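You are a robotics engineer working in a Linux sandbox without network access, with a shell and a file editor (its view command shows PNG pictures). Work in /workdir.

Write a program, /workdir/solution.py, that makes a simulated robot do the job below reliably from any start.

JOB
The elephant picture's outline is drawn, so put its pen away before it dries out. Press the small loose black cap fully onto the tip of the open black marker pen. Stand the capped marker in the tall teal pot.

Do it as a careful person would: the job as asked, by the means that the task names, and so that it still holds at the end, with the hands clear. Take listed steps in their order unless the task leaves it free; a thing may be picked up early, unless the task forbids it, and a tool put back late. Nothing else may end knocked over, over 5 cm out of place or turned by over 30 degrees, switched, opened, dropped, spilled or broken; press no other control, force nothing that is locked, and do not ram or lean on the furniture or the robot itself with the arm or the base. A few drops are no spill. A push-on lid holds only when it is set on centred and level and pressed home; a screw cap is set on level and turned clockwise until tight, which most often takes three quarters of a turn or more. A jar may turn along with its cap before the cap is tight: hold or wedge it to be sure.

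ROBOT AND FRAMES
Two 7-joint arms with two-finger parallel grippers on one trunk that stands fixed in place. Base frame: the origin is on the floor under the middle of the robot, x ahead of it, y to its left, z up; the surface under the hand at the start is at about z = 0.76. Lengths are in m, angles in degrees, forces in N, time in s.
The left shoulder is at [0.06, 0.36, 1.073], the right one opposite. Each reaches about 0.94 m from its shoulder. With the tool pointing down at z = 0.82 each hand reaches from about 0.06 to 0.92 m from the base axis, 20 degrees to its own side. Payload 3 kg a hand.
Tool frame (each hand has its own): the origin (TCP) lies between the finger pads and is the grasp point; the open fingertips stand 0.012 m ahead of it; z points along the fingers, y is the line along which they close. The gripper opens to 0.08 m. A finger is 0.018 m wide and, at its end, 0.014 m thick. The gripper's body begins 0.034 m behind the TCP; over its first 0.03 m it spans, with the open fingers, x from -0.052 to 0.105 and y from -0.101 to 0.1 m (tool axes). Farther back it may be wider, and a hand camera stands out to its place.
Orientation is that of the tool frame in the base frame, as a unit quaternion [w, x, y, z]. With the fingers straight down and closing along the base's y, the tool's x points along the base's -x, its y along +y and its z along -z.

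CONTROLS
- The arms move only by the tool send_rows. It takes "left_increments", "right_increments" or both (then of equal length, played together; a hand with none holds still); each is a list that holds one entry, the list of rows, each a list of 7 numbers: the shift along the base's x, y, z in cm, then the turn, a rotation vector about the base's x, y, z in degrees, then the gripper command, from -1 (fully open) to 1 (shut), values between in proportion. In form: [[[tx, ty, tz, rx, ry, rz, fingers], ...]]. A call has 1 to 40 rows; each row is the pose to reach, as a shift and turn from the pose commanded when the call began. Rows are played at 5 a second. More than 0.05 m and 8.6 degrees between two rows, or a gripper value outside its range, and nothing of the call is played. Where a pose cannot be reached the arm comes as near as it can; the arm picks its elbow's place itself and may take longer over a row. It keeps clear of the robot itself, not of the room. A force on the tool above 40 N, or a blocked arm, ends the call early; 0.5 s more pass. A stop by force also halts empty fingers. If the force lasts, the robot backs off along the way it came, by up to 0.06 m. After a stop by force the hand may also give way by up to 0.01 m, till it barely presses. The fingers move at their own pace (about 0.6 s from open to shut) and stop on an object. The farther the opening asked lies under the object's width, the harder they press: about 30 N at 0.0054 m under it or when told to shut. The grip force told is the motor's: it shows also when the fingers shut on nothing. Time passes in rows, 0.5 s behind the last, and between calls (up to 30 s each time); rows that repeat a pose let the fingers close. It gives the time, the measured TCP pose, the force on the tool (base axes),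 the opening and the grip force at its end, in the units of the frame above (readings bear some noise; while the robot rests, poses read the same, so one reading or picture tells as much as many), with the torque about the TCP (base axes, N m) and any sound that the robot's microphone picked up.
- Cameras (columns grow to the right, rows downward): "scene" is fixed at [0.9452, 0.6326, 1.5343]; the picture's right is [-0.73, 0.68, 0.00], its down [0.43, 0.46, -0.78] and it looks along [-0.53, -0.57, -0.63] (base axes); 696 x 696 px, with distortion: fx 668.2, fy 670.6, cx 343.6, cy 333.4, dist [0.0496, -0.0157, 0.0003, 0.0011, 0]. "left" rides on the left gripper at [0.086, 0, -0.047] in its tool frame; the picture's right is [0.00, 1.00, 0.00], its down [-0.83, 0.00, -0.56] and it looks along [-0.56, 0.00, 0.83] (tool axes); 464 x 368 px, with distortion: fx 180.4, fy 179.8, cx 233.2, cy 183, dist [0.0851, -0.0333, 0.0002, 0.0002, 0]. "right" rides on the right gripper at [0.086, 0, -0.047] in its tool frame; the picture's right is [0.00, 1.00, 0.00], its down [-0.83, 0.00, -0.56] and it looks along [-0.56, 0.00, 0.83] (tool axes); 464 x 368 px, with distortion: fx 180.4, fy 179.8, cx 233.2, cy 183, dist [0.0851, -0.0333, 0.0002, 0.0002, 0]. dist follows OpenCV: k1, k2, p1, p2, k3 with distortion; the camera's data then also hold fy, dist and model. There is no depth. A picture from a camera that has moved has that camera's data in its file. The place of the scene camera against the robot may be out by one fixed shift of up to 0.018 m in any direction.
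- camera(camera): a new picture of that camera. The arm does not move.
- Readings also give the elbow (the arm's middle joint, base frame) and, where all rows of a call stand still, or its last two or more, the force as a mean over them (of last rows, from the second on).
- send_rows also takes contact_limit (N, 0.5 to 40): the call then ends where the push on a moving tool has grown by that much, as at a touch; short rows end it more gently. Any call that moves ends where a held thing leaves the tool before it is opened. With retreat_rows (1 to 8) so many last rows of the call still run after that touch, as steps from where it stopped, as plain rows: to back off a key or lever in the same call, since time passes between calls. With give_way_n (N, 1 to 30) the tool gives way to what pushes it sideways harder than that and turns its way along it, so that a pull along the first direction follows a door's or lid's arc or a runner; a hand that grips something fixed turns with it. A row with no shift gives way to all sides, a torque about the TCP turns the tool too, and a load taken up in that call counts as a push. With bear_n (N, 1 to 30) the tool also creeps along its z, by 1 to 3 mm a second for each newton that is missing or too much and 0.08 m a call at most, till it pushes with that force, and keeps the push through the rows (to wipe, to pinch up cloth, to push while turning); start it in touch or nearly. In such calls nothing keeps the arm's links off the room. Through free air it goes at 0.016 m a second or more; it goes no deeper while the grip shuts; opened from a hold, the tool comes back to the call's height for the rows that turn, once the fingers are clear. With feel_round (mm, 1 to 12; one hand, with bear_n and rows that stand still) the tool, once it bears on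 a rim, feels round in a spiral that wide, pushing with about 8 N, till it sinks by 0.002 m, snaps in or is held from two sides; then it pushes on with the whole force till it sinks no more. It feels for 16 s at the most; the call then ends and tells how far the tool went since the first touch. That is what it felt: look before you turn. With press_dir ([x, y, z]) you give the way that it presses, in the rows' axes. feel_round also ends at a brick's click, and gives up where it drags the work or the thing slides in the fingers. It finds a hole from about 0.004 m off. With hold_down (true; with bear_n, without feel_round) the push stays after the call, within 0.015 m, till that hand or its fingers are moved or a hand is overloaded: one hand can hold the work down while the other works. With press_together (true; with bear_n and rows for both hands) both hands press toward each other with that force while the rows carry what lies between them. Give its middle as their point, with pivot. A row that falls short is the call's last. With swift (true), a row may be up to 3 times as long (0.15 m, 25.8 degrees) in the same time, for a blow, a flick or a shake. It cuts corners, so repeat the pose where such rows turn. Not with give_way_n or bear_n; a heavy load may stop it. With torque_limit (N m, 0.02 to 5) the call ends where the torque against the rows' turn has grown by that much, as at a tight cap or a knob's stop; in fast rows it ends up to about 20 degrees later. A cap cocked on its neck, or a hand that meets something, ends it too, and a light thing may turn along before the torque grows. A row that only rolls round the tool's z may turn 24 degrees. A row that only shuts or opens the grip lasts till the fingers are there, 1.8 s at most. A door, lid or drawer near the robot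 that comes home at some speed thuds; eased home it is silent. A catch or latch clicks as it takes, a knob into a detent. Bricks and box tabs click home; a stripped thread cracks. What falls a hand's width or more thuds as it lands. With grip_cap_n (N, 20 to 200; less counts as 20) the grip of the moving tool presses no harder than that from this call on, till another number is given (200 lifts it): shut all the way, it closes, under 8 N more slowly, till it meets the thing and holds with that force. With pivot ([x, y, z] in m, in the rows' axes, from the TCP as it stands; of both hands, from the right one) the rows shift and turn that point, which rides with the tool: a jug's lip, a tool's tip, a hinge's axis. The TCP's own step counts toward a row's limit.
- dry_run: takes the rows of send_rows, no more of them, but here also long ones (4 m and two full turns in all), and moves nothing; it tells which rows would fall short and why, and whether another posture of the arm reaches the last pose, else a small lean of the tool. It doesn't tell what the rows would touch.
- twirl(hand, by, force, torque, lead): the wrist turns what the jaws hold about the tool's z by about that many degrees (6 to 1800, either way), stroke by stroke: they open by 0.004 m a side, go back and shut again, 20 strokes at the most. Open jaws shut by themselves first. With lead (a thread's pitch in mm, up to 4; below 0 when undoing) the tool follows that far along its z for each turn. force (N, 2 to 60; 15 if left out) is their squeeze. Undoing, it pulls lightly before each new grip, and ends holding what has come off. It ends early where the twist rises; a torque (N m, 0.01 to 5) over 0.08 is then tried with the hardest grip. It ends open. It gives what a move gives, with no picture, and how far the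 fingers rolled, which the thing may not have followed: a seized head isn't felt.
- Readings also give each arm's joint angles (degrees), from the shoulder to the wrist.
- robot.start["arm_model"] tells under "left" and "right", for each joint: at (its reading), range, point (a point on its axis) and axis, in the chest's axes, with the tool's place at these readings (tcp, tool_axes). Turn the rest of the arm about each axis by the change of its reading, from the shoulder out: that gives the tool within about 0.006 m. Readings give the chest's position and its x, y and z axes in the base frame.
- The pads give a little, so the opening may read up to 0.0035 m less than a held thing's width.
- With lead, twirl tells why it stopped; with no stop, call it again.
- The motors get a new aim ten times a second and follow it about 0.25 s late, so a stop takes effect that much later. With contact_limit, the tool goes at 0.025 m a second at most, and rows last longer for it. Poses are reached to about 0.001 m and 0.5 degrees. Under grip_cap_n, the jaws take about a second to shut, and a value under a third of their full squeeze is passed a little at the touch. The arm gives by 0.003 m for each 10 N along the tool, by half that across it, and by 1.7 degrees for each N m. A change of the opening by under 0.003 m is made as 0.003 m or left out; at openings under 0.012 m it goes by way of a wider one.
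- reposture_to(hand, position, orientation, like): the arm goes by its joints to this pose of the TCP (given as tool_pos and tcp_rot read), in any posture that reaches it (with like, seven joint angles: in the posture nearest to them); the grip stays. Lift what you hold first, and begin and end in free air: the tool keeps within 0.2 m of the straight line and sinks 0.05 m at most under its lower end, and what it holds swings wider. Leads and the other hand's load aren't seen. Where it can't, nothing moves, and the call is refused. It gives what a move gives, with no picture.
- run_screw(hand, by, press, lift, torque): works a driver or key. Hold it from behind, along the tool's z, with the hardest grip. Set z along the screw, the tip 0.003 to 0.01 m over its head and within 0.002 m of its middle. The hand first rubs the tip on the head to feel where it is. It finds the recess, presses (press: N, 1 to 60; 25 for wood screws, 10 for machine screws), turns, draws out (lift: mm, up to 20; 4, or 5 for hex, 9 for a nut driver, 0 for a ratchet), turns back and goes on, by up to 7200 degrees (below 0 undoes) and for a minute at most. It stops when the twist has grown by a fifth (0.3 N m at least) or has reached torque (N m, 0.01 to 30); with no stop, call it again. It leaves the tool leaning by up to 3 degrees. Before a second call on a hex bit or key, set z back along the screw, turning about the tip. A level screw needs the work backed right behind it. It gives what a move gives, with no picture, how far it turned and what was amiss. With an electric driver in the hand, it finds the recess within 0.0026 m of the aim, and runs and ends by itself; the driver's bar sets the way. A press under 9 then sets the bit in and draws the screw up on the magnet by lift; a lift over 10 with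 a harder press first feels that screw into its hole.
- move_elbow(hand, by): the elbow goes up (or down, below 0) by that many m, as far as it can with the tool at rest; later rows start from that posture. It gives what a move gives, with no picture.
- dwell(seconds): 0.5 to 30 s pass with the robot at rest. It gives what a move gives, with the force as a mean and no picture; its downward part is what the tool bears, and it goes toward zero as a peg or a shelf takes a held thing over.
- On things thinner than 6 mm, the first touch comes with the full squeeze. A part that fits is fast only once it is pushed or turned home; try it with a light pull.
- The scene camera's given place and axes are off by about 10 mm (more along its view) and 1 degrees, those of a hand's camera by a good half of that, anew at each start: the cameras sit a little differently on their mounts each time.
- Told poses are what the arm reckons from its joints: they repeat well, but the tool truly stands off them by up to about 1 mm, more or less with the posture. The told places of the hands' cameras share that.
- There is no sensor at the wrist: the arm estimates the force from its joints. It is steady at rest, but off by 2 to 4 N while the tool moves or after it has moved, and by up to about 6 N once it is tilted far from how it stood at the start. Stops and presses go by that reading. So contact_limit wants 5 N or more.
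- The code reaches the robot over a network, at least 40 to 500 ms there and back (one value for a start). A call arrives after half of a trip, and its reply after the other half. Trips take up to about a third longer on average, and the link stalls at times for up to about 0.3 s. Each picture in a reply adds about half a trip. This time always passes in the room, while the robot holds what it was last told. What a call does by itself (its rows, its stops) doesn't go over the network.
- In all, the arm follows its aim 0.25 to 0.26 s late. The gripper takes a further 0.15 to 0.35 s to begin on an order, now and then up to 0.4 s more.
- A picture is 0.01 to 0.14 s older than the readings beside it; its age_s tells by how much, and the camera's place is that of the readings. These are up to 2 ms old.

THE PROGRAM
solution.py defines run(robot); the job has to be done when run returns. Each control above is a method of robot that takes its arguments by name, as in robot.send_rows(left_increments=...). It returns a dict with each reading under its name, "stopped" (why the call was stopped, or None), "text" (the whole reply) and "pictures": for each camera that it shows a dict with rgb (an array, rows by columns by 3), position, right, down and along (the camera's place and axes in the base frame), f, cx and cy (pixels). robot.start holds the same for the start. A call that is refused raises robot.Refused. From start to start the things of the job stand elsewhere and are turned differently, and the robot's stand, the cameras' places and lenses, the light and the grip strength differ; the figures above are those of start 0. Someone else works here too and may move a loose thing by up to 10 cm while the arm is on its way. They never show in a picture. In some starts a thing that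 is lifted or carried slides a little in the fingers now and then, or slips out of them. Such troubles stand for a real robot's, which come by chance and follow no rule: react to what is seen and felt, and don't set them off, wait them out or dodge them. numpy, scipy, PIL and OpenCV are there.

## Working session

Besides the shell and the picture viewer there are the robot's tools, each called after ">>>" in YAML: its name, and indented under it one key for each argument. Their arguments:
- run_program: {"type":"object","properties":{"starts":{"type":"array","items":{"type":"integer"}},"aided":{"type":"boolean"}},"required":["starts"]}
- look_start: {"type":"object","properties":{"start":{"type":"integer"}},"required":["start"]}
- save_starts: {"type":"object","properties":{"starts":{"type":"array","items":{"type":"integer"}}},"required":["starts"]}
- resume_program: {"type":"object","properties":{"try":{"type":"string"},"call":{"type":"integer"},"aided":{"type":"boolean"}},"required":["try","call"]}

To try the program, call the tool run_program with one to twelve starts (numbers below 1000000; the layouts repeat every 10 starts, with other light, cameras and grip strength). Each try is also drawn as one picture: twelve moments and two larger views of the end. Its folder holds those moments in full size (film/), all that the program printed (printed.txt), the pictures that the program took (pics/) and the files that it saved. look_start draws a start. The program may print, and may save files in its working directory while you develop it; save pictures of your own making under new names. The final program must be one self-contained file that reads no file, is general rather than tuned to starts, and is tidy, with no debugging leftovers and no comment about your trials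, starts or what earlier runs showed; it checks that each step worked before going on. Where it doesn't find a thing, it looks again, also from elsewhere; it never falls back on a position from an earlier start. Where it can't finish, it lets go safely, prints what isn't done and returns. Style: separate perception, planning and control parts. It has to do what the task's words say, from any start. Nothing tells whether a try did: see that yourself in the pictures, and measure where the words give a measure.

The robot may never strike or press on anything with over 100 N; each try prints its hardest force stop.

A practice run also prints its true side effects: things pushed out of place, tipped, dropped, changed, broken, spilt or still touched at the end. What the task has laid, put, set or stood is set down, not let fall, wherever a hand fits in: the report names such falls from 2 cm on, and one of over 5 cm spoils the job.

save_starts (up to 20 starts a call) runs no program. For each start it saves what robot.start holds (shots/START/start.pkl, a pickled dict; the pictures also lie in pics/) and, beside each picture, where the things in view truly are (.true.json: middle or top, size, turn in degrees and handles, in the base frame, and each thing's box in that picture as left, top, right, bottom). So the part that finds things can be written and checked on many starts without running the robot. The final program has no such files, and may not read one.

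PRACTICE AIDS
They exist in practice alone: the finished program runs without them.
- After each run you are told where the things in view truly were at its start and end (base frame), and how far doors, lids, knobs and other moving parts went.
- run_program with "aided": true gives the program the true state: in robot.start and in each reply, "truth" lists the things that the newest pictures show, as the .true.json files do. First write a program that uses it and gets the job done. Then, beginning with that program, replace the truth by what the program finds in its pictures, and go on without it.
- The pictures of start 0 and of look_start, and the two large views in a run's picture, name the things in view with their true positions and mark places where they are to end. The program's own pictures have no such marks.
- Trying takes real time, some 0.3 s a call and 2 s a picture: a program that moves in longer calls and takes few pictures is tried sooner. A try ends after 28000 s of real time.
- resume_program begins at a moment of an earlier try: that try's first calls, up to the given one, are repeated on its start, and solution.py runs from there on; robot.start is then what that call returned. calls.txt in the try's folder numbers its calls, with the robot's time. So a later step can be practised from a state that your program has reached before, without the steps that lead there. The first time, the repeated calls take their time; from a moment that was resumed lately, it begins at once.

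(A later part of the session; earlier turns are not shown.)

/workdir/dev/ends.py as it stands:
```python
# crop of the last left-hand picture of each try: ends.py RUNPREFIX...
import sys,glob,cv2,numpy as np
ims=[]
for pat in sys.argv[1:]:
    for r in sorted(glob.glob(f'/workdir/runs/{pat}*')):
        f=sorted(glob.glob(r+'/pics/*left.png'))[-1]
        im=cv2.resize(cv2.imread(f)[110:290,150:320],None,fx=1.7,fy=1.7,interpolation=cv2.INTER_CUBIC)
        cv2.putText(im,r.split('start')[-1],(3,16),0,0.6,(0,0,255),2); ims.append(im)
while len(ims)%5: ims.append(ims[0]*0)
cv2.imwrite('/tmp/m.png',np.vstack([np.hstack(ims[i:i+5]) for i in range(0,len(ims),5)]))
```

View /tmp/m.png

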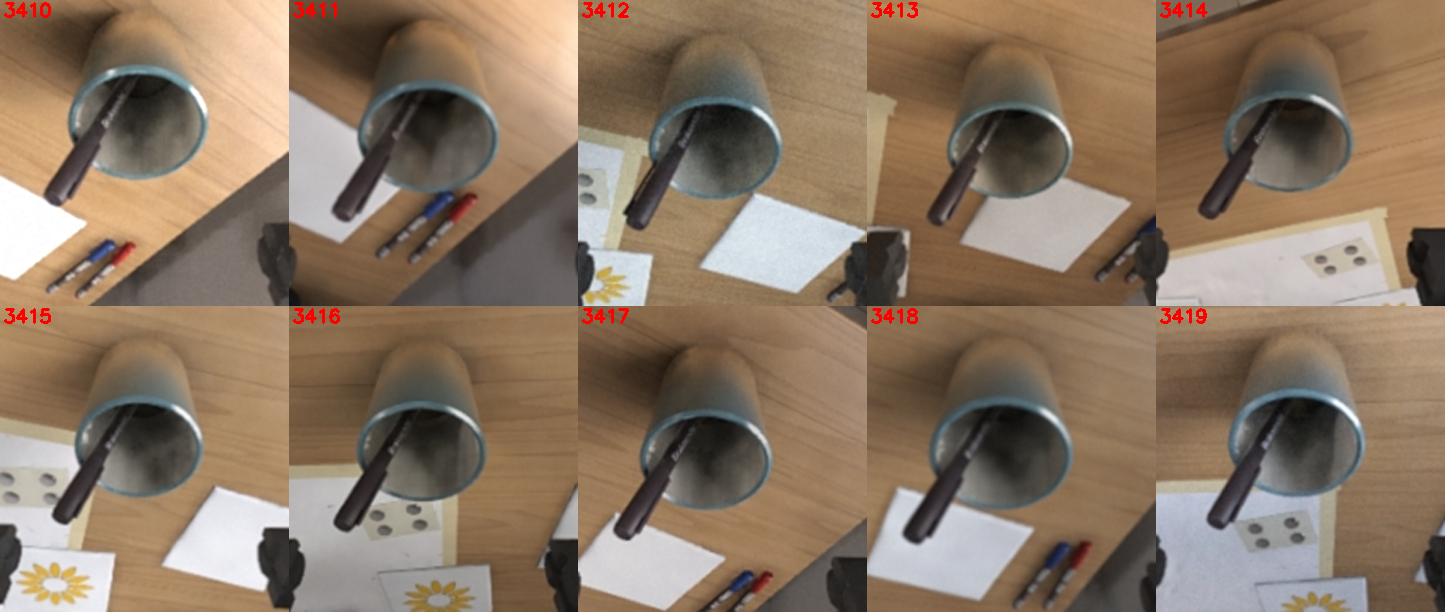

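>>> run_program:
  starts: [57120,57121,57122,57123,57124,57125,57126,57127,57128,57129]

```text
start 57120: the program ran to its end; ended at 166 s after 99 calls; force stops 0; side effects: none; picture: runs/051_start57120/film.png
truly, at the start (base frame, m): marker pen middle [0.743, -0.08, 0.765], turned 75.0 degrees; brush pot middle [0.413, 0.37, 0.81], turned -8.0 degrees; flat paintbrush middle [0.668, -0.304, 0.767], turned 45.0 degrees; marker cap middle [0.57, -0.039, 0.781], turned -90.0 degrees; elephant picture middle [0.731, -0.221, 0.762], turned -107.0 degrees; paint jar middle [0.757, -0.127, 0.779], turned -118.0 degrees; paint jar lid middle [0.772, -0.177, 0.77], turned -90.0 degrees; tape roll middle [0.63, -0.387, 0.763], turned 96.0 degrees; pencil middle [0.734, -0.392, 0.763], turned -14.0 degrees; paint jar lid middle [0.879, -0.186, 0.795], turned -104.0 degrees; blank board middle [0.68, 0.36, 0.762], turned -97.0 degrees; paint jar lid middle [0.888, -0.248, 0.795], turned -67.0 degrees; marker cap middle [0.642, 0.484, 0.766], turned 85.0 degrees; marker cap middle [0.632, 0.51, 0.766], turned 92.0 degrees; mixing cup middle [0.75, -0.445, 0.776], turned -90.0 degrees; paint jar middle [0.879, -0.186, 0.779], turned -104.0 degrees
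truly, at the end (base frame, m): marker pen middle [0.428, 0.359, 0.83], turned 122.0 degrees; brush pot middle [0.413, 0.37, 0.81], turned -8.0 degrees; marker cap middle [0.438, 0.349, 0.881], turned -16.0 degrees; tape roll middle [0.63, -0.387, 0.763], turned 96.0 degrees; eraser middle [0.62, -0.5, 0.766], turned -65.0 degrees; marker cap middle [0.642, 0.484, 0.766], turned 85.0 degrees; marker cap middle [0.632, 0.51, 0.766], turned 92.0 degrees; blank board middle [0.68, 0.36, 0.762], turned -97.0 degrees; flat paintbrush middle [0.668, -0.304, 0.767], turned 45.0 degrees; blue marker pen middle [0.695, 0.48, 0.766], turned 85.0 degrees; red marker pen middle [0.685, 0.512, 0.766], turned 92.0 degrees; pencil middle [0.734, -0.392, 0.763], turned -14.0 degrees; mixing cup middle [0.75, -0.445, 0.776], turned -90.0 degrees; elephant picture middle [0.731, -0.221, 0.762], turned -107.0 degrees; dryer switch middle [0.776, -0.635, 0.81], slid to -0.0 (shut 0.0, open 0.016); rinsing glass middle [0.85, -0.455, 0.803], turned -90.0 degrees
truly, parts that move: dryer switch slides from 0 (shut) to 16 (open) mm: -0 at the start, -0 to -0 on the way, -0 at the end
Done: the capped marker stands in the teal pot.

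start 57121: the program ran to its end; ended at 148 s after 99 calls; force stops 0; side effects: none; picture: runs/051_start57121/film.png
truly, at the start (base frame, m): marker pen middle [0.743, -0.13, 0.765], turned 75.0 degrees; brush pot middle [0.516, 0.341, 0.81], turned 19.0 degrees; marker cap middle [0.57, -0.089, 0.781], turned -90.0 degrees; paint jar middle [0.757, -0.177, 0.779], turned -118.0 degrees; flat paintbrush middle [0.668, -0.354, 0.767], turned 45.0 degrees; elephant picture middle [0.731, -0.271, 0.762], turned -107.0 degrees; paint jar lid middle [0.772, -0.227, 0.77], turned -90.0 degrees; blank board middle [0.68, 0.31, 0.762], turned -97.0 degrees; marker cap middle [0.642, 0.434, 0.766], turned 85.0 degrees; tape roll middle [0.63, -0.437, 0.763], turned 96.0 degrees; marker cap middle [0.632, 0.46, 0.766], turned 92.0 degrees; stick-on mirror middle [0.641, 0.025, 0.762], turned -90.0 degrees; paint jar lid middle [0.879, -0.236, 0.795], turned -104.0 degrees; stick-on mirror middle [0.668, 0.031, 0.762], turned -90.0 degrees; stick-on mirror middle [0.632, 0.068, 0.762], turned -90.0 degrees
truly, at the end (base frame, m): marker pen middle [0.53, 0.329, 0.83], turned 121.0 degrees; brush pot middle [0.516, 0.341, 0.81], turned 19.0 degrees; marker cap middle [0.54, 0.319, 0.881], turned -16.0 degrees; marker cap middle [0.632, 0.46, 0.766], turned 92.0 degrees; tape roll middle [0.63, -0.437, 0.763], turned 96.0 degrees; marker cap middle [0.642, 0.434, 0.766], turned 85.0 degrees; flat paintbrush middle [0.668, -0.354, 0.767], turned 45.0 degrees; eraser middle [0.62, -0.55, 0.766], turned -65.0 degrees; red marker pen middle [0.685, 0.462, 0.766], turned 92.0 degrees; blue marker pen middle [0.695, 0.43, 0.766], turned 85.0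 degrees; blank board middle [0.68, 0.31, 0.762], turned -97.0 degrees; pencil middle [0.734, -0.442, 0.763], turned -14.0 degrees; mixing cup middle [0.75, -0.495, 0.776], turned -90.0 degrees; elephant picture middle [0.731, -0.271, 0.762], turned -107.0 degrees; paint jar lid middle [0.772, -0.227, 0.77], turned -90.0 degrees; rinsing glass middle [0.85, -0.505, 0.803], turned -90.0 degrees
Done: the capped marker stands in the teal pot.

start 57122: the program ran to its end; ended at 147 s after 100 calls; force stops 0; side effects: none; picture: runs/051_start57122/film.png
truly, at the start (base frame, m): marker pen middle [0.793, -0.08, 0.765], turned 75.0 degrees; brush pot middle [0.527, 0.212, 0.81], turned -18.0 degrees; marker cap middle [0.62, -0.039, 0.781], turned -90.0 degrees; flat paintbrush middle [0.718, -0.304, 0.767], turned 45.0 degrees; stick-on mirror middle [0.682, 0.118, 0.762], turned -90.0 degrees; blank board middle [0.73, 0.36, 0.762], turned -97.0 degrees; stick-on mirror middle [0.709, 0.124, 0.762], turned -90.0 degrees; elephant picture middle [0.781, -0.221, 0.762], turned -107.0 degrees; backing card middle [0.7, 0.1, 0.76], turned -78.0 degrees; paint jar middle [0.807, -0.127, 0.779], turned -118.0 degrees; stick-on mirror middle [0.691, 0.075, 0.762], turned -90.0 degrees; tape roll middle [0.68, -0.387, 0.763], turned 96.0 degrees; paint jar lid middle [0.822, -0.177, 0.77], turned -90.0 degrees; stick-on mirror middle [0.718, 0.081, 0.762], turned -90.0 degrees; marker cap middle [0.692, 0.484, 0.766], turned 85.0 degrees; marker cap middle [0.682, 0.51, 0.766], turned 92.0 degrees
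truly, at the end (base frame, m): marker pen middle [0.537, 0.197, 0.83], turned 111.0 degrees; brush pot middle [0.527, 0.212, 0.81], turned -18.0 degrees; marker cap middle [0.544, 0.184, 0.88], turned -34.0 degrees; tape roll middle [0.68, -0.387, 0.763], turned 96.0 degrees; eraser middle [0.67, -0.5, 0.766], turned -65.0 degrees; marker cap middle [0.692, 0.484, 0.766], turned 85.0 degrees; marker cap middle [0.682, 0.51, 0.766], turned 92.0 degrees; blank board middle [0.73, 0.36, 0.762], turned -97.0 degrees; flat paintbrush middle [0.718, -0.304, 0.767], turned 45.0 degrees; blue marker pen middle [0.745, 0.48, 0.766], turned 85.0 degrees; red marker pen middle [0.735, 0.512, 0.766], turned 92.0 degrees; pencil middle [0.784, -0.392, 0.763], turned -14.0 degrees; mixing cup middle [0.8, -0.445, 0.776], turned -90.0 degrees; elephant picture middle [0.781, -0.221, 0.762], turned -107.0 degrees; stick-on mirror middle [0.682, 0.118, 0.762], turned -90.0 degrees; dryer switch middle [0.826, -0.635, 0.81], slid to -0.0 (shut 0.0, open 0.016)
truly, parts that move: dryer switch slides from 0 (shut) to 16 (open) mm: -0 at the start, -0 to -0 on the way, -0 at the end
Done: the capped marker stands in the teal pot.

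start 57123: the program ran to its end; ended at 172 s after 96 calls; force stops 0; side effects: none; picture: runs/051_start57123/film.png
truly, at the start (base frame, m): marker pen middle [0.743, -0.129, 0.765], turned 75.0 degrees; brush pot middle [0.514, 0.216, 0.81], turned -124.0 degrees; flat paintbrush middle [0.668, -0.353, 0.767], turned 45.0 degrees; stick-on mirror middle [0.632, 0.069, 0.762], turned -90.0 degrees; marker cap middle [0.57, -0.089, 0.781], turned -90.0 degrees; stick-on mirror middle [0.659, 0.074, 0.762], turned -90.0 degrees; backing card middle [0.65, 0.05, 0.76], turned -78.0 degrees; tape roll middle [0.63, -0.437, 0.763], turned 96.0 degrees; stick-on mirror middle [0.641, 0.026, 0.762], turned -90.0 degrees; stick-on mirror middle [0.668, 0.031, 0.762], turned -90.0 degrees; elephant picture middle [0.731, -0.271, 0.762], turned -107.0 degrees; blank board middle [0.68, 0.31, 0.762], turned -97.0 degrees; paint jar middle [0.758, -0.177, 0.779], turned -118.0 degrees; paint jar lid middle [0.772, -0.227, 0.77], turned -90.0 degrees
truly, at the end (base frame, m): marker pen middle [0.525, 0.2, 0.83], turned 108.0 degrees; brush pot middle [0.514, 0.216, 0.81], turned -124.0 degrees; marker cap middle [0.532, 0.188, 0.881], turned -35.0 degrees; marker cap middle [0.632, 0.46, 0.766], turned 92.0 degrees; tape roll middle [0.63, -0.437, 0.763], turned 96.0 degrees; marker cap middle [0.642, 0.434, 0.766], turned 85.0 degrees; flat paintbrush middle [0.668, -0.353, 0.767], turned 45.0 degrees; eraser middle [0.62, -0.55, 0.766], turned -65.0 degrees; red marker pen middle [0.685, 0.462, 0.766], turned 92.0 degrees; blue marker pen middle [0.695, 0.43, 0.766], turned 85.0 degrees; blank board middle [0.68, 0.31, 0.762], turned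 -97.0 degrees; pencil middle [0.734, -0.442, 0.763], turned -14.0 degrees; mixing cup middle [0.75, -0.495, 0.776], turned -90.0 degrees; elephant picture middle [0.731, -0.271, 0.762], turned -107.0 degrees; paint jar lid middle [0.772, -0.227, 0.77], turned -90.0 degrees; rinsing glass middle [0.85, -0.505, 0.803], turned -90.0 degrees
truly, parts that move: dryer switch slides from 0 (shut) to 16 (open) mm: -0 at the start, -0 to -0 on the way, -0 at the end
Done: the capped marker stands in the teal pot.

start 57124: the program ran to its end; ended at 192 s after 97 calls; force stops 1, the hardest at 40 N; side effects: none; picture: runs/051_start57124/film.png
truly, at the start (base frame, m): marker pen middle [0.693, -0.18, 0.765], turned 75.0 degrees; brush pot middle [0.318, 0.023, 0.81], turned 59.0 degrees; stick-on mirror middle [0.609, 0.024, 0.762], turned -90.0 degrees; stick-on mirror middle [0.582, 0.018, 0.762], turned -90.0 degrees; flat paintbrush middle [0.618, -0.404, 0.767], turned 45.0 degrees; blank board middle [0.63, 0.26, 0.762], turned -97.0 degrees; elephant picture middle [0.681, -0.321, 0.762], turned -107.0 degrees; backing card middle [0.6, 0.0, 0.76], turned -78.0 degrees; stick-on mirror middle [0.618, -0.019, 0.762], turned -90.0 degrees; paint jar middle [0.707, -0.227, 0.779], turned -118.0 degrees; stick-on mirror middle [0.591, -0.025, 0.762], turned -90.0 degrees; paint jar lid middle [0.722, -0.277, 0.77], turned -90.0 degrees; tape roll middle [0.58, -0.487, 0.763], turned 96.0 degrees; marker cap middle [0.52, -0.139, 0.781], turned -90.0 degrees; pencil middle [0.684, -0.492, 0.763], turned -14.0 degrees; flower picture middle [0.775, 0.045, 0.762], turned -84.0 degrees
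truly, at the end (base frame, m): marker pen middle [0.317, 0.005, 0.83], turned 73.0 degrees; brush pot middle [0.318, 0.023, 0.81], turned 59.0 degrees; marker cap middle [0.582, 0.41, 0.766], turned 92.0 degrees; marker cap middle [0.592, 0.384, 0.766], turned 85.0 degrees; flat paintbrush middle [0.618, -0.404, 0.767], turned 45.0 degrees; tape roll middle [0.58, -0.487, 0.763], turned 96.0 degrees; red marker pen middle [0.635, 0.412, 0.766], turned 92.0 degrees; blue marker pen middle [0.645, 0.38, 0.766], turned 85.0 degrees; pencil middle [0.684, -0.492, 0.763], turned -14.0 degrees; eraser middle [0.57, -0.6, 0.766], turned -65.0 degrees; elephant picture middle [0.681, -0.321, 0.762], turned -107.0 degrees; blank board middle [0.63, 0.26, 0.762], turned -97.0 degrees; mixing cup middle [0.7, -0.545, 0.776], turned -90.0 degrees; paint jar lid middle [0.722, -0.277, 0.77], turned -90.0 degrees; paint jar middle [0.707, -0.227, 0.779], turned -118.0 degrees; rinsing glass middle [0.8, -0.555, 0.803], turned -90.0 degrees
Done: the capped marker stands in the teal pot.

start 57125: the program ran to its end; ended at 156 s after 96 calls; force stops 0; side effects: none; picture: runs/051_start57125/film.png
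truly, at the start (base frame, m): marker pen middle [0.743, -0.08, 0.765], turned 75.0 degrees; brush pot middle [0.495, 0.188, 0.81], turned 116.0 degrees; flat paintbrush middle [0.668, -0.304, 0.767], turned 45.0 degrees; elephant picture middle [0.731, -0.221, 0.762], turned -107.0 degrees; marker cap middle [0.57, -0.039, 0.781], turned -90.0 degrees; paint jar middle [0.757, -0.127, 0.779], turned -118.0 degrees; paint jar lid middle [0.772, -0.177, 0.77], turned -90.0 degrees; tape roll middle [0.63, -0.387, 0.763], turned 96.0 degrees; stick-on mirror middle [0.632, 0.118, 0.762], turned -90.0 degrees; stick-on mirror middle [0.659, 0.124, 0.762], turned -90.0 degrees; pencil middle [0.734, -0.392, 0.763], turned -14.0 degrees; paint jar lid middle [0.879, -0.186, 0.795], turned -104.0 degrees; backing card middle [0.65, 0.1, 0.76], turned -78.0 degrees; blank board middle [0.68, 0.36, 0.762], turned -97.0 degrees; stick-on mirror middle [0.641, 0.075, 0.762], turned -90.0 degrees; paint jar lid middle [0.888, -0.248, 0.795], turned -67.0 degrees
truly, at the end (base frame, m): marker pen middle [0.505, 0.173, 0.83], turned 102.0 degrees; brush pot middle [0.495, 0.188, 0.81], turned 116.0 degrees; tape roll middle [0.63, -0.387, 0.763], turned 96.0 degrees; eraser middle [0.62, -0.5, 0.766], turned -65.0 degrees; marker cap middle [0.642, 0.484, 0.766], turned 85.0 degrees; marker cap middle [0.632, 0.51, 0.766], turned 92.0 degrees; marker cap middle [0.512, 0.16, 0.881], turned -37.0 degrees; blank board middle [0.68, 0.36, 0.762], turned -97.0 degrees; flat paintbrush middle [0.668, -0.304, 0.767], turned 45.0 degrees; red marker pen middle [0.685, 0.512, 0.766], turned 92.0 degrees; pencil middle [0.734, -0.392, 0.763], turned -14.0 degrees; mixing cup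 middle [0.75, -0.445, 0.776], turned -90.0 degrees; elephant picture middle [0.731, -0.221, 0.762], turned -107.0 degrees; dryer switch middle [0.776, -0.635, 0.81], slid to -0.0 (shut 0.0, open 0.016); rinsing glass middle [0.85, -0.455, 0.803], turned -90.0 degrees; stick-on mirror middle [0.632, 0.118, 0.762], turned -90.0 degrees
truly, parts that move: dryer switch slides from 0 (shut) to 16 (open) mm: -0 at the start, -0 to -0 on the way, -0 at the end
Done: the capped marker stands in the teal pot.

start 57126: the program ran to its end; ended at 164 s after 102 calls; force stops 0; side effects: none; picture: runs/051_start57126/film.png
truly, at the start (base frame, m): marker pen middle [0.693, -0.129, 0.765], turned 75.0 degrees; brush pot middle [0.423, 0.087, 0.81], turned 177.0 degrees; flat paintbrush middle [0.618, -0.353, 0.767], turned 45.0 degrees; tape roll middle [0.58, -0.437, 0.763], turned 96.0 degrees; elephant picture middle [0.681, -0.271, 0.762], turned -107.0 degrees; stick-on mirror middle [0.609, 0.074, 0.762], turned -90.0 degrees; blank board middle [0.63, 0.31, 0.762], turned -97.0 degrees; stick-on mirror middle [0.582, 0.069, 0.762], turned -90.0 degrees; flower picture middle [0.775, 0.095, 0.762], turned -84.0 degrees; pencil middle [0.684, -0.442, 0.763], turned -14.0 degrees; paint jar lid middle [0.722, -0.227, 0.77], turned -90.0 degrees; backing card middle [0.6, 0.05, 0.76], turned -78.0 degrees; paint jar middle [0.708, -0.177, 0.779], turned -118.0 degrees; stick-on mirror middle [0.618, 0.031, 0.762], turned -90.0 degrees; marker cap middle [0.52, -0.089, 0.781], turned -90.0 degrees; stick-on mirror middle [0.591, 0.026, 0.762], turned -90.0 degrees
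truly, at the end (base frame, m): marker pen middle [0.427, 0.069, 0.83], turned 88.0 degrees; brush pot middle [0.423, 0.087, 0.81], turned 178.0 degrees; marker cap middle [0.592, 0.434, 0.766], turned 85.0 degrees; marker cap middle [0.582, 0.46, 0.766], turned 92.0 degrees; tape roll middle [0.58, -0.437, 0.763], turned 96.0 degrees; flat paintbrush middle [0.618, -0.353, 0.767], turned 45.0 degrees; red marker pen middle [0.635, 0.462, 0.766], turned 92.0 degrees; blue marker pen middle [0.645, 0.43, 0.766], turned 85.0 degrees; eraser middle [0.57, -0.55, 0.766], turned -65.0 degrees; blank board middle [0.63, 0.31, 0.762], turned -97.0 degrees; pencil middle [0.684, -0.442, 0.763], turned -14.0 degrees; mixing cup middle [0.7, -0.495, 0.776], turned -90.0 degrees; elephant picture middle [0.681, -0.271, 0.762], turned -107.0 degrees; rinsing glass middle [0.8, -0.505, 0.803], turned -90.0 degrees; paint jar lid middle [0.722, -0.227, 0.77], turned -90.0 degrees; paint jar middle [0.708, -0.177, 0.779], turned -118.0 degrees
Done: the capped marker stands in the teal pot.

start 57127: the program ran to its end; ended at 151 s after 101 calls; force stops 0; side effects: none; picture: runs/051_start57127/film.png
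truly, at the start (base frame, m): marker pen middle [0.793, -0.08, 0.765], turned 75.0 degrees; brush pot middle [0.458, 0.314, 0.81], turned 173.0 degrees; marker cap middle [0.62, -0.039, 0.781], turned -90.0 degrees; flat paintbrush middle [0.718, -0.304, 0.767], turned 45.0 degrees; stick-on mirror middle [0.682, 0.118, 0.762], turned -90.0 degrees; paint jar middle [0.807, -0.127, 0.779], turned -118.0 degrees; elephant picture middle [0.781, -0.221, 0.762], turned -107.0 degrees; blank board middle [0.73, 0.36, 0.762], turned -97.0 degrees; stick-on mirror middle [0.709, 0.124, 0.762], turned -90.0 degrees; backing card middle [0.7, 0.1, 0.76], turned -78.0 degrees; paint jar lid middle [0.822, -0.177, 0.77], turned -90.0 degrees; stick-on mirror middle [0.691, 0.075, 0.762], turned -90.0 degrees; tape roll middle [0.68, -0.387, 0.763], turned 96.0 degrees
truly, at the end (base frame, m): marker pen middle [0.471, 0.301, 0.83], turned 119.0 degrees; brush pot middle [0.458, 0.314, 0.81], turned 173.0 degrees; marker cap middle [0.48, 0.29, 0.88], turned -23.0 degrees; tape roll middle [0.68, -0.387, 0.763], turned 96.0 degrees; eraser middle [0.67, -0.5, 0.766], turned -65.0 degrees; marker cap middle [0.692, 0.484, 0.766], turned 85.0 degrees; marker cap middle [0.682, 0.51, 0.766], turned 92.0 degrees; blank board middle [0.73, 0.36, 0.762], turned -97.0 degrees; flat paintbrush middle [0.718, -0.304, 0.767], turned 45.0 degrees; blue marker pen middle [0.745, 0.48, 0.766], turned 85.0 degrees; red marker pen middle [0.735, 0.512, 0.766], turned 92.0 degrees; pencil middle [0.784, -0.392, 0.763], turned -14.0 degrees; mixing cup middle [0.8, -0.445, 0.776], turned -90.0 degrees; elephant picture middle [0.781, -0.221, 0.762], turned -107.0 degrees; stick-on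 mirror middle [0.682, 0.118, 0.762], turned -90.0 degrees; dryer switch middle [0.826, -0.635, 0.81], slid to -0.0 (shut 0.0, open 0.016)
truly, parts that move: dryer switch slides from 0 (shut) to 16 (open) mm: -0 at the start, -0 to -0 on the way, -0 at the end
Done: the capped marker stands in the teal pot.

start 57128: the program ran to its end; ended at 147 s after 97 calls; force stops 0; side effects: none; picture: runs/051_start57128/film.png
truly, at the start (base frame, m): marker pen middle [0.693, -0.179, 0.765], turned 75.0 degrees; brush pot middle [0.406, 0.256, 0.81], turned 4.0 degrees; marker cap middle [0.52, -0.139, 0.781], turned -90.0 degrees; blank board middle [0.63, 0.26, 0.762], turned -97.0 degrees; stick-on mirror middle [0.582, 0.019, 0.762], turned -90.0 degrees; marker cap middle [0.592, 0.384, 0.766], turned 85.0 degrees; stick-on mirror middle [0.609, 0.024, 0.762], turned -90.0 degrees; paint jar middle [0.708, -0.227, 0.779], turned -118.0 degrees; marker cap middle [0.582, 0.41, 0.766], turned 92.0 degrees; backing card middle [0.6, 0.0, 0.76], turned -78.0 degrees; flat paintbrush middle [0.618, -0.403, 0.767], turned 45.0 degrees; stick-on mirror middle [0.591, -0.024, 0.762], turned -90.0 degrees; elephant picture middle [0.681, -0.321, 0.762], turned -107.0 degrees; blue marker pen middle [0.645, 0.38, 0.766], turned 85.0 degrees; stick-on mirror middle [0.618, -0.019, 0.762], turned -90.0 degrees; paint jar lid middle [0.722, -0.277, 0.77], turned -90.0 degrees
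truly, at the end (base frame, m): marker pen middle [0.417, 0.242, 0.83], turned 111.0 degrees; brush pot middle [0.406, 0.256, 0.81], turned 4.0 degrees; marker cap middle [0.426, 0.23, 0.88], turned -36.0 degrees; marker cap middle [0.582, 0.41, 0.766], turned 92.0 degrees; marker cap middle [0.592, 0.384, 0.766], turned 85.0 degrees; flat paintbrush middle [0.618, -0.403, 0.767], turned 45.0 degrees; tape roll middle [0.58, -0.487, 0.763], turned 96.0 degrees; red marker pen middle [0.635, 0.412, 0.766], turned 92.0 degrees; blue marker pen middle [0.645, 0.38, 0.766], turned 85.0 degrees; pencil middle [0.684, -0.492, 0.763], turned -14.0 degrees; eraser middle [0.57, -0.6, 0.766], turned -65.0 degrees; elephant picture middle [0.681, -0.321, 0.762], turned -107.0 degrees; blank board middle [0.63, 0.26, 0.762], turned -97.0 degrees; mixing cup middle [0.7, -0.545, 0.776], turned -90.0 degrees; paint jar lid middle [0.722, -0.277, 0.77], turned -90.0 degrees; paint jar middle [0.708, -0.227, 0.779], turned -118.0 degrees
Done: the capped marker stands in the teal pot.

start 57129: the program ran to its end; ended at 178 s after 101 calls; force stops 0; side effects: none; picture: runs/051_start57129/film.png
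truly, at the start (base frame, m): marker pen middle [0.793, -0.179, 0.765], turned 75.0 degrees; brush pot middle [0.497, 0.032, 0.81], turned -135.0 degrees; marker cap middle [0.62, -0.139, 0.781], turned -90.0 degrees; flat paintbrush middle [0.718, -0.403, 0.767], turned 45.0 degrees; tape roll middle [0.68, -0.487, 0.763], turned 96.0 degrees; elephant picture middle [0.781, -0.321, 0.762], turned -107.0 degrees; paint jar middle [0.808, -0.227, 0.779], turned -118.0 degrees; stick-on mirror middle [0.682, 0.019, 0.762], turned -90.0 degrees; paint jar lid middle [0.822, -0.277, 0.77], turned -90.0 degrees; stick-on mirror middle [0.709, 0.024, 0.762], turned -90.0 degrees
truly, at the end (base frame, m): marker pen middle [0.501, 0.014, 0.83], turned 87.0 degrees; brush pot middle [0.497, 0.032, 0.81], turned -135.0 degrees; marker cap middle [0.682, 0.41, 0.766], turned 92.0 degrees; marker cap middle [0.692, 0.384, 0.766], turned 85.0 degrees; tape roll middle [0.68, -0.487, 0.763], turned 96.0 degrees; flat paintbrush middle [0.718, -0.403, 0.767], turned 45.0 degrees; red marker pen middle [0.735, 0.412, 0.766], turned 92.0 degrees; eraser middle [0.67, -0.6, 0.766], turned -65.0 degrees; blue marker pen middle [0.745, 0.38, 0.766], turned 85.0 degrees; blank board middle [0.73, 0.26, 0.762], turned -97.0 degrees; pencil middle [0.784, -0.492, 0.763], turned -14.0 degrees; elephant picture middle [0.781, -0.321, 0.762], turned -107.0 degrees; mixing cup middle [0.8, -0.545, 0.776], turned -90.0 degrees; paint jar lid middle [0.822, -0.277, 0.77], turned -90.0 degrees; paint jar middle [0.808, -0.227, 0.779], turned -118.0 degrees; marker cap middle [0.504, 0.0, 0.881], turned -53.0 degrees
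Done: the capped marker stands in the teal pot.
```

```bash
cd /workdir && python3 dev/ends.py 051 && md5sum solution.py runs/051_start57124/solution.py && grep -iE "stop|force" runs/051_start57124/calls.txt | head
```

```text
6e721cb839d0eef3fa6ab094978f7e2c  solution.py
6e721cb839d0eef3fa6ab094978f7e2c  runs/051_start57124/solution.py
```

View /tmp/m.png

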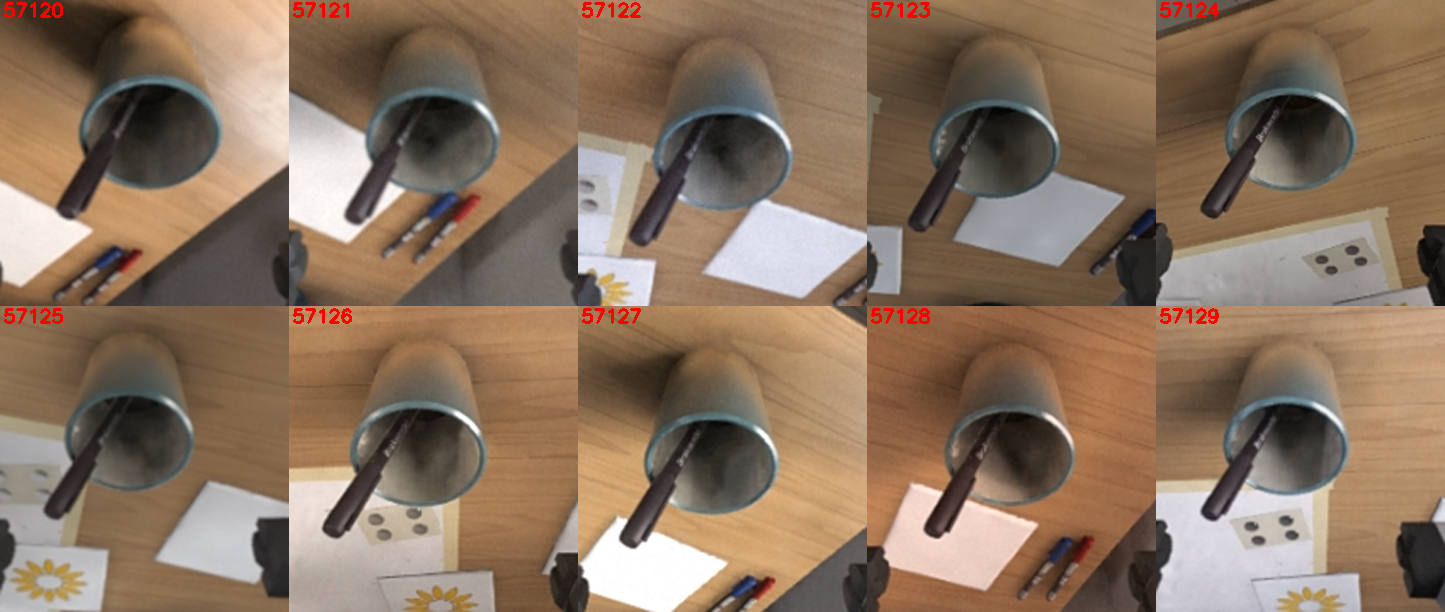

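View /workdir/runs/051_start57124/film.png

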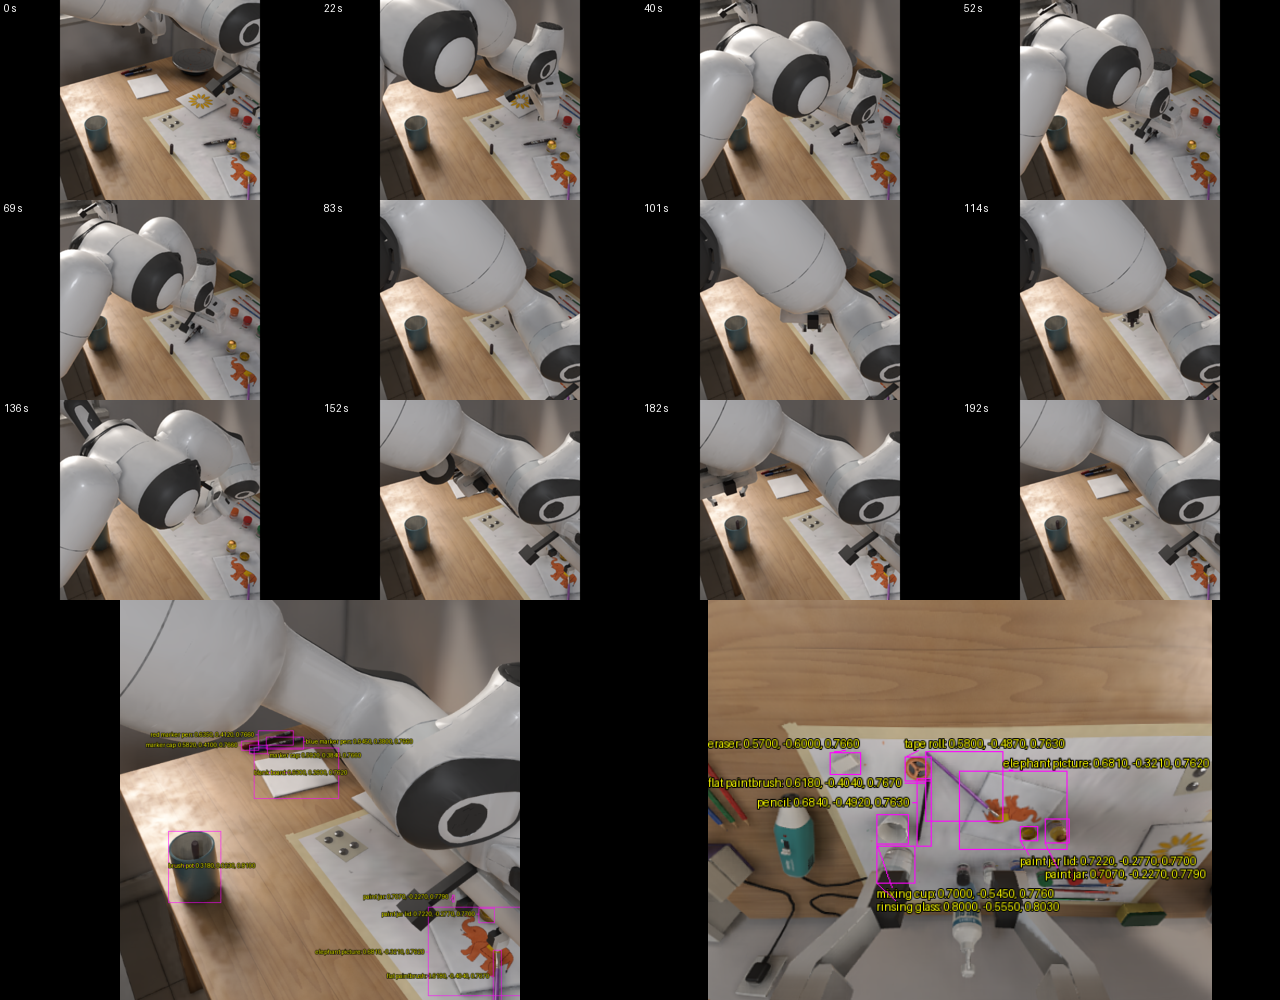

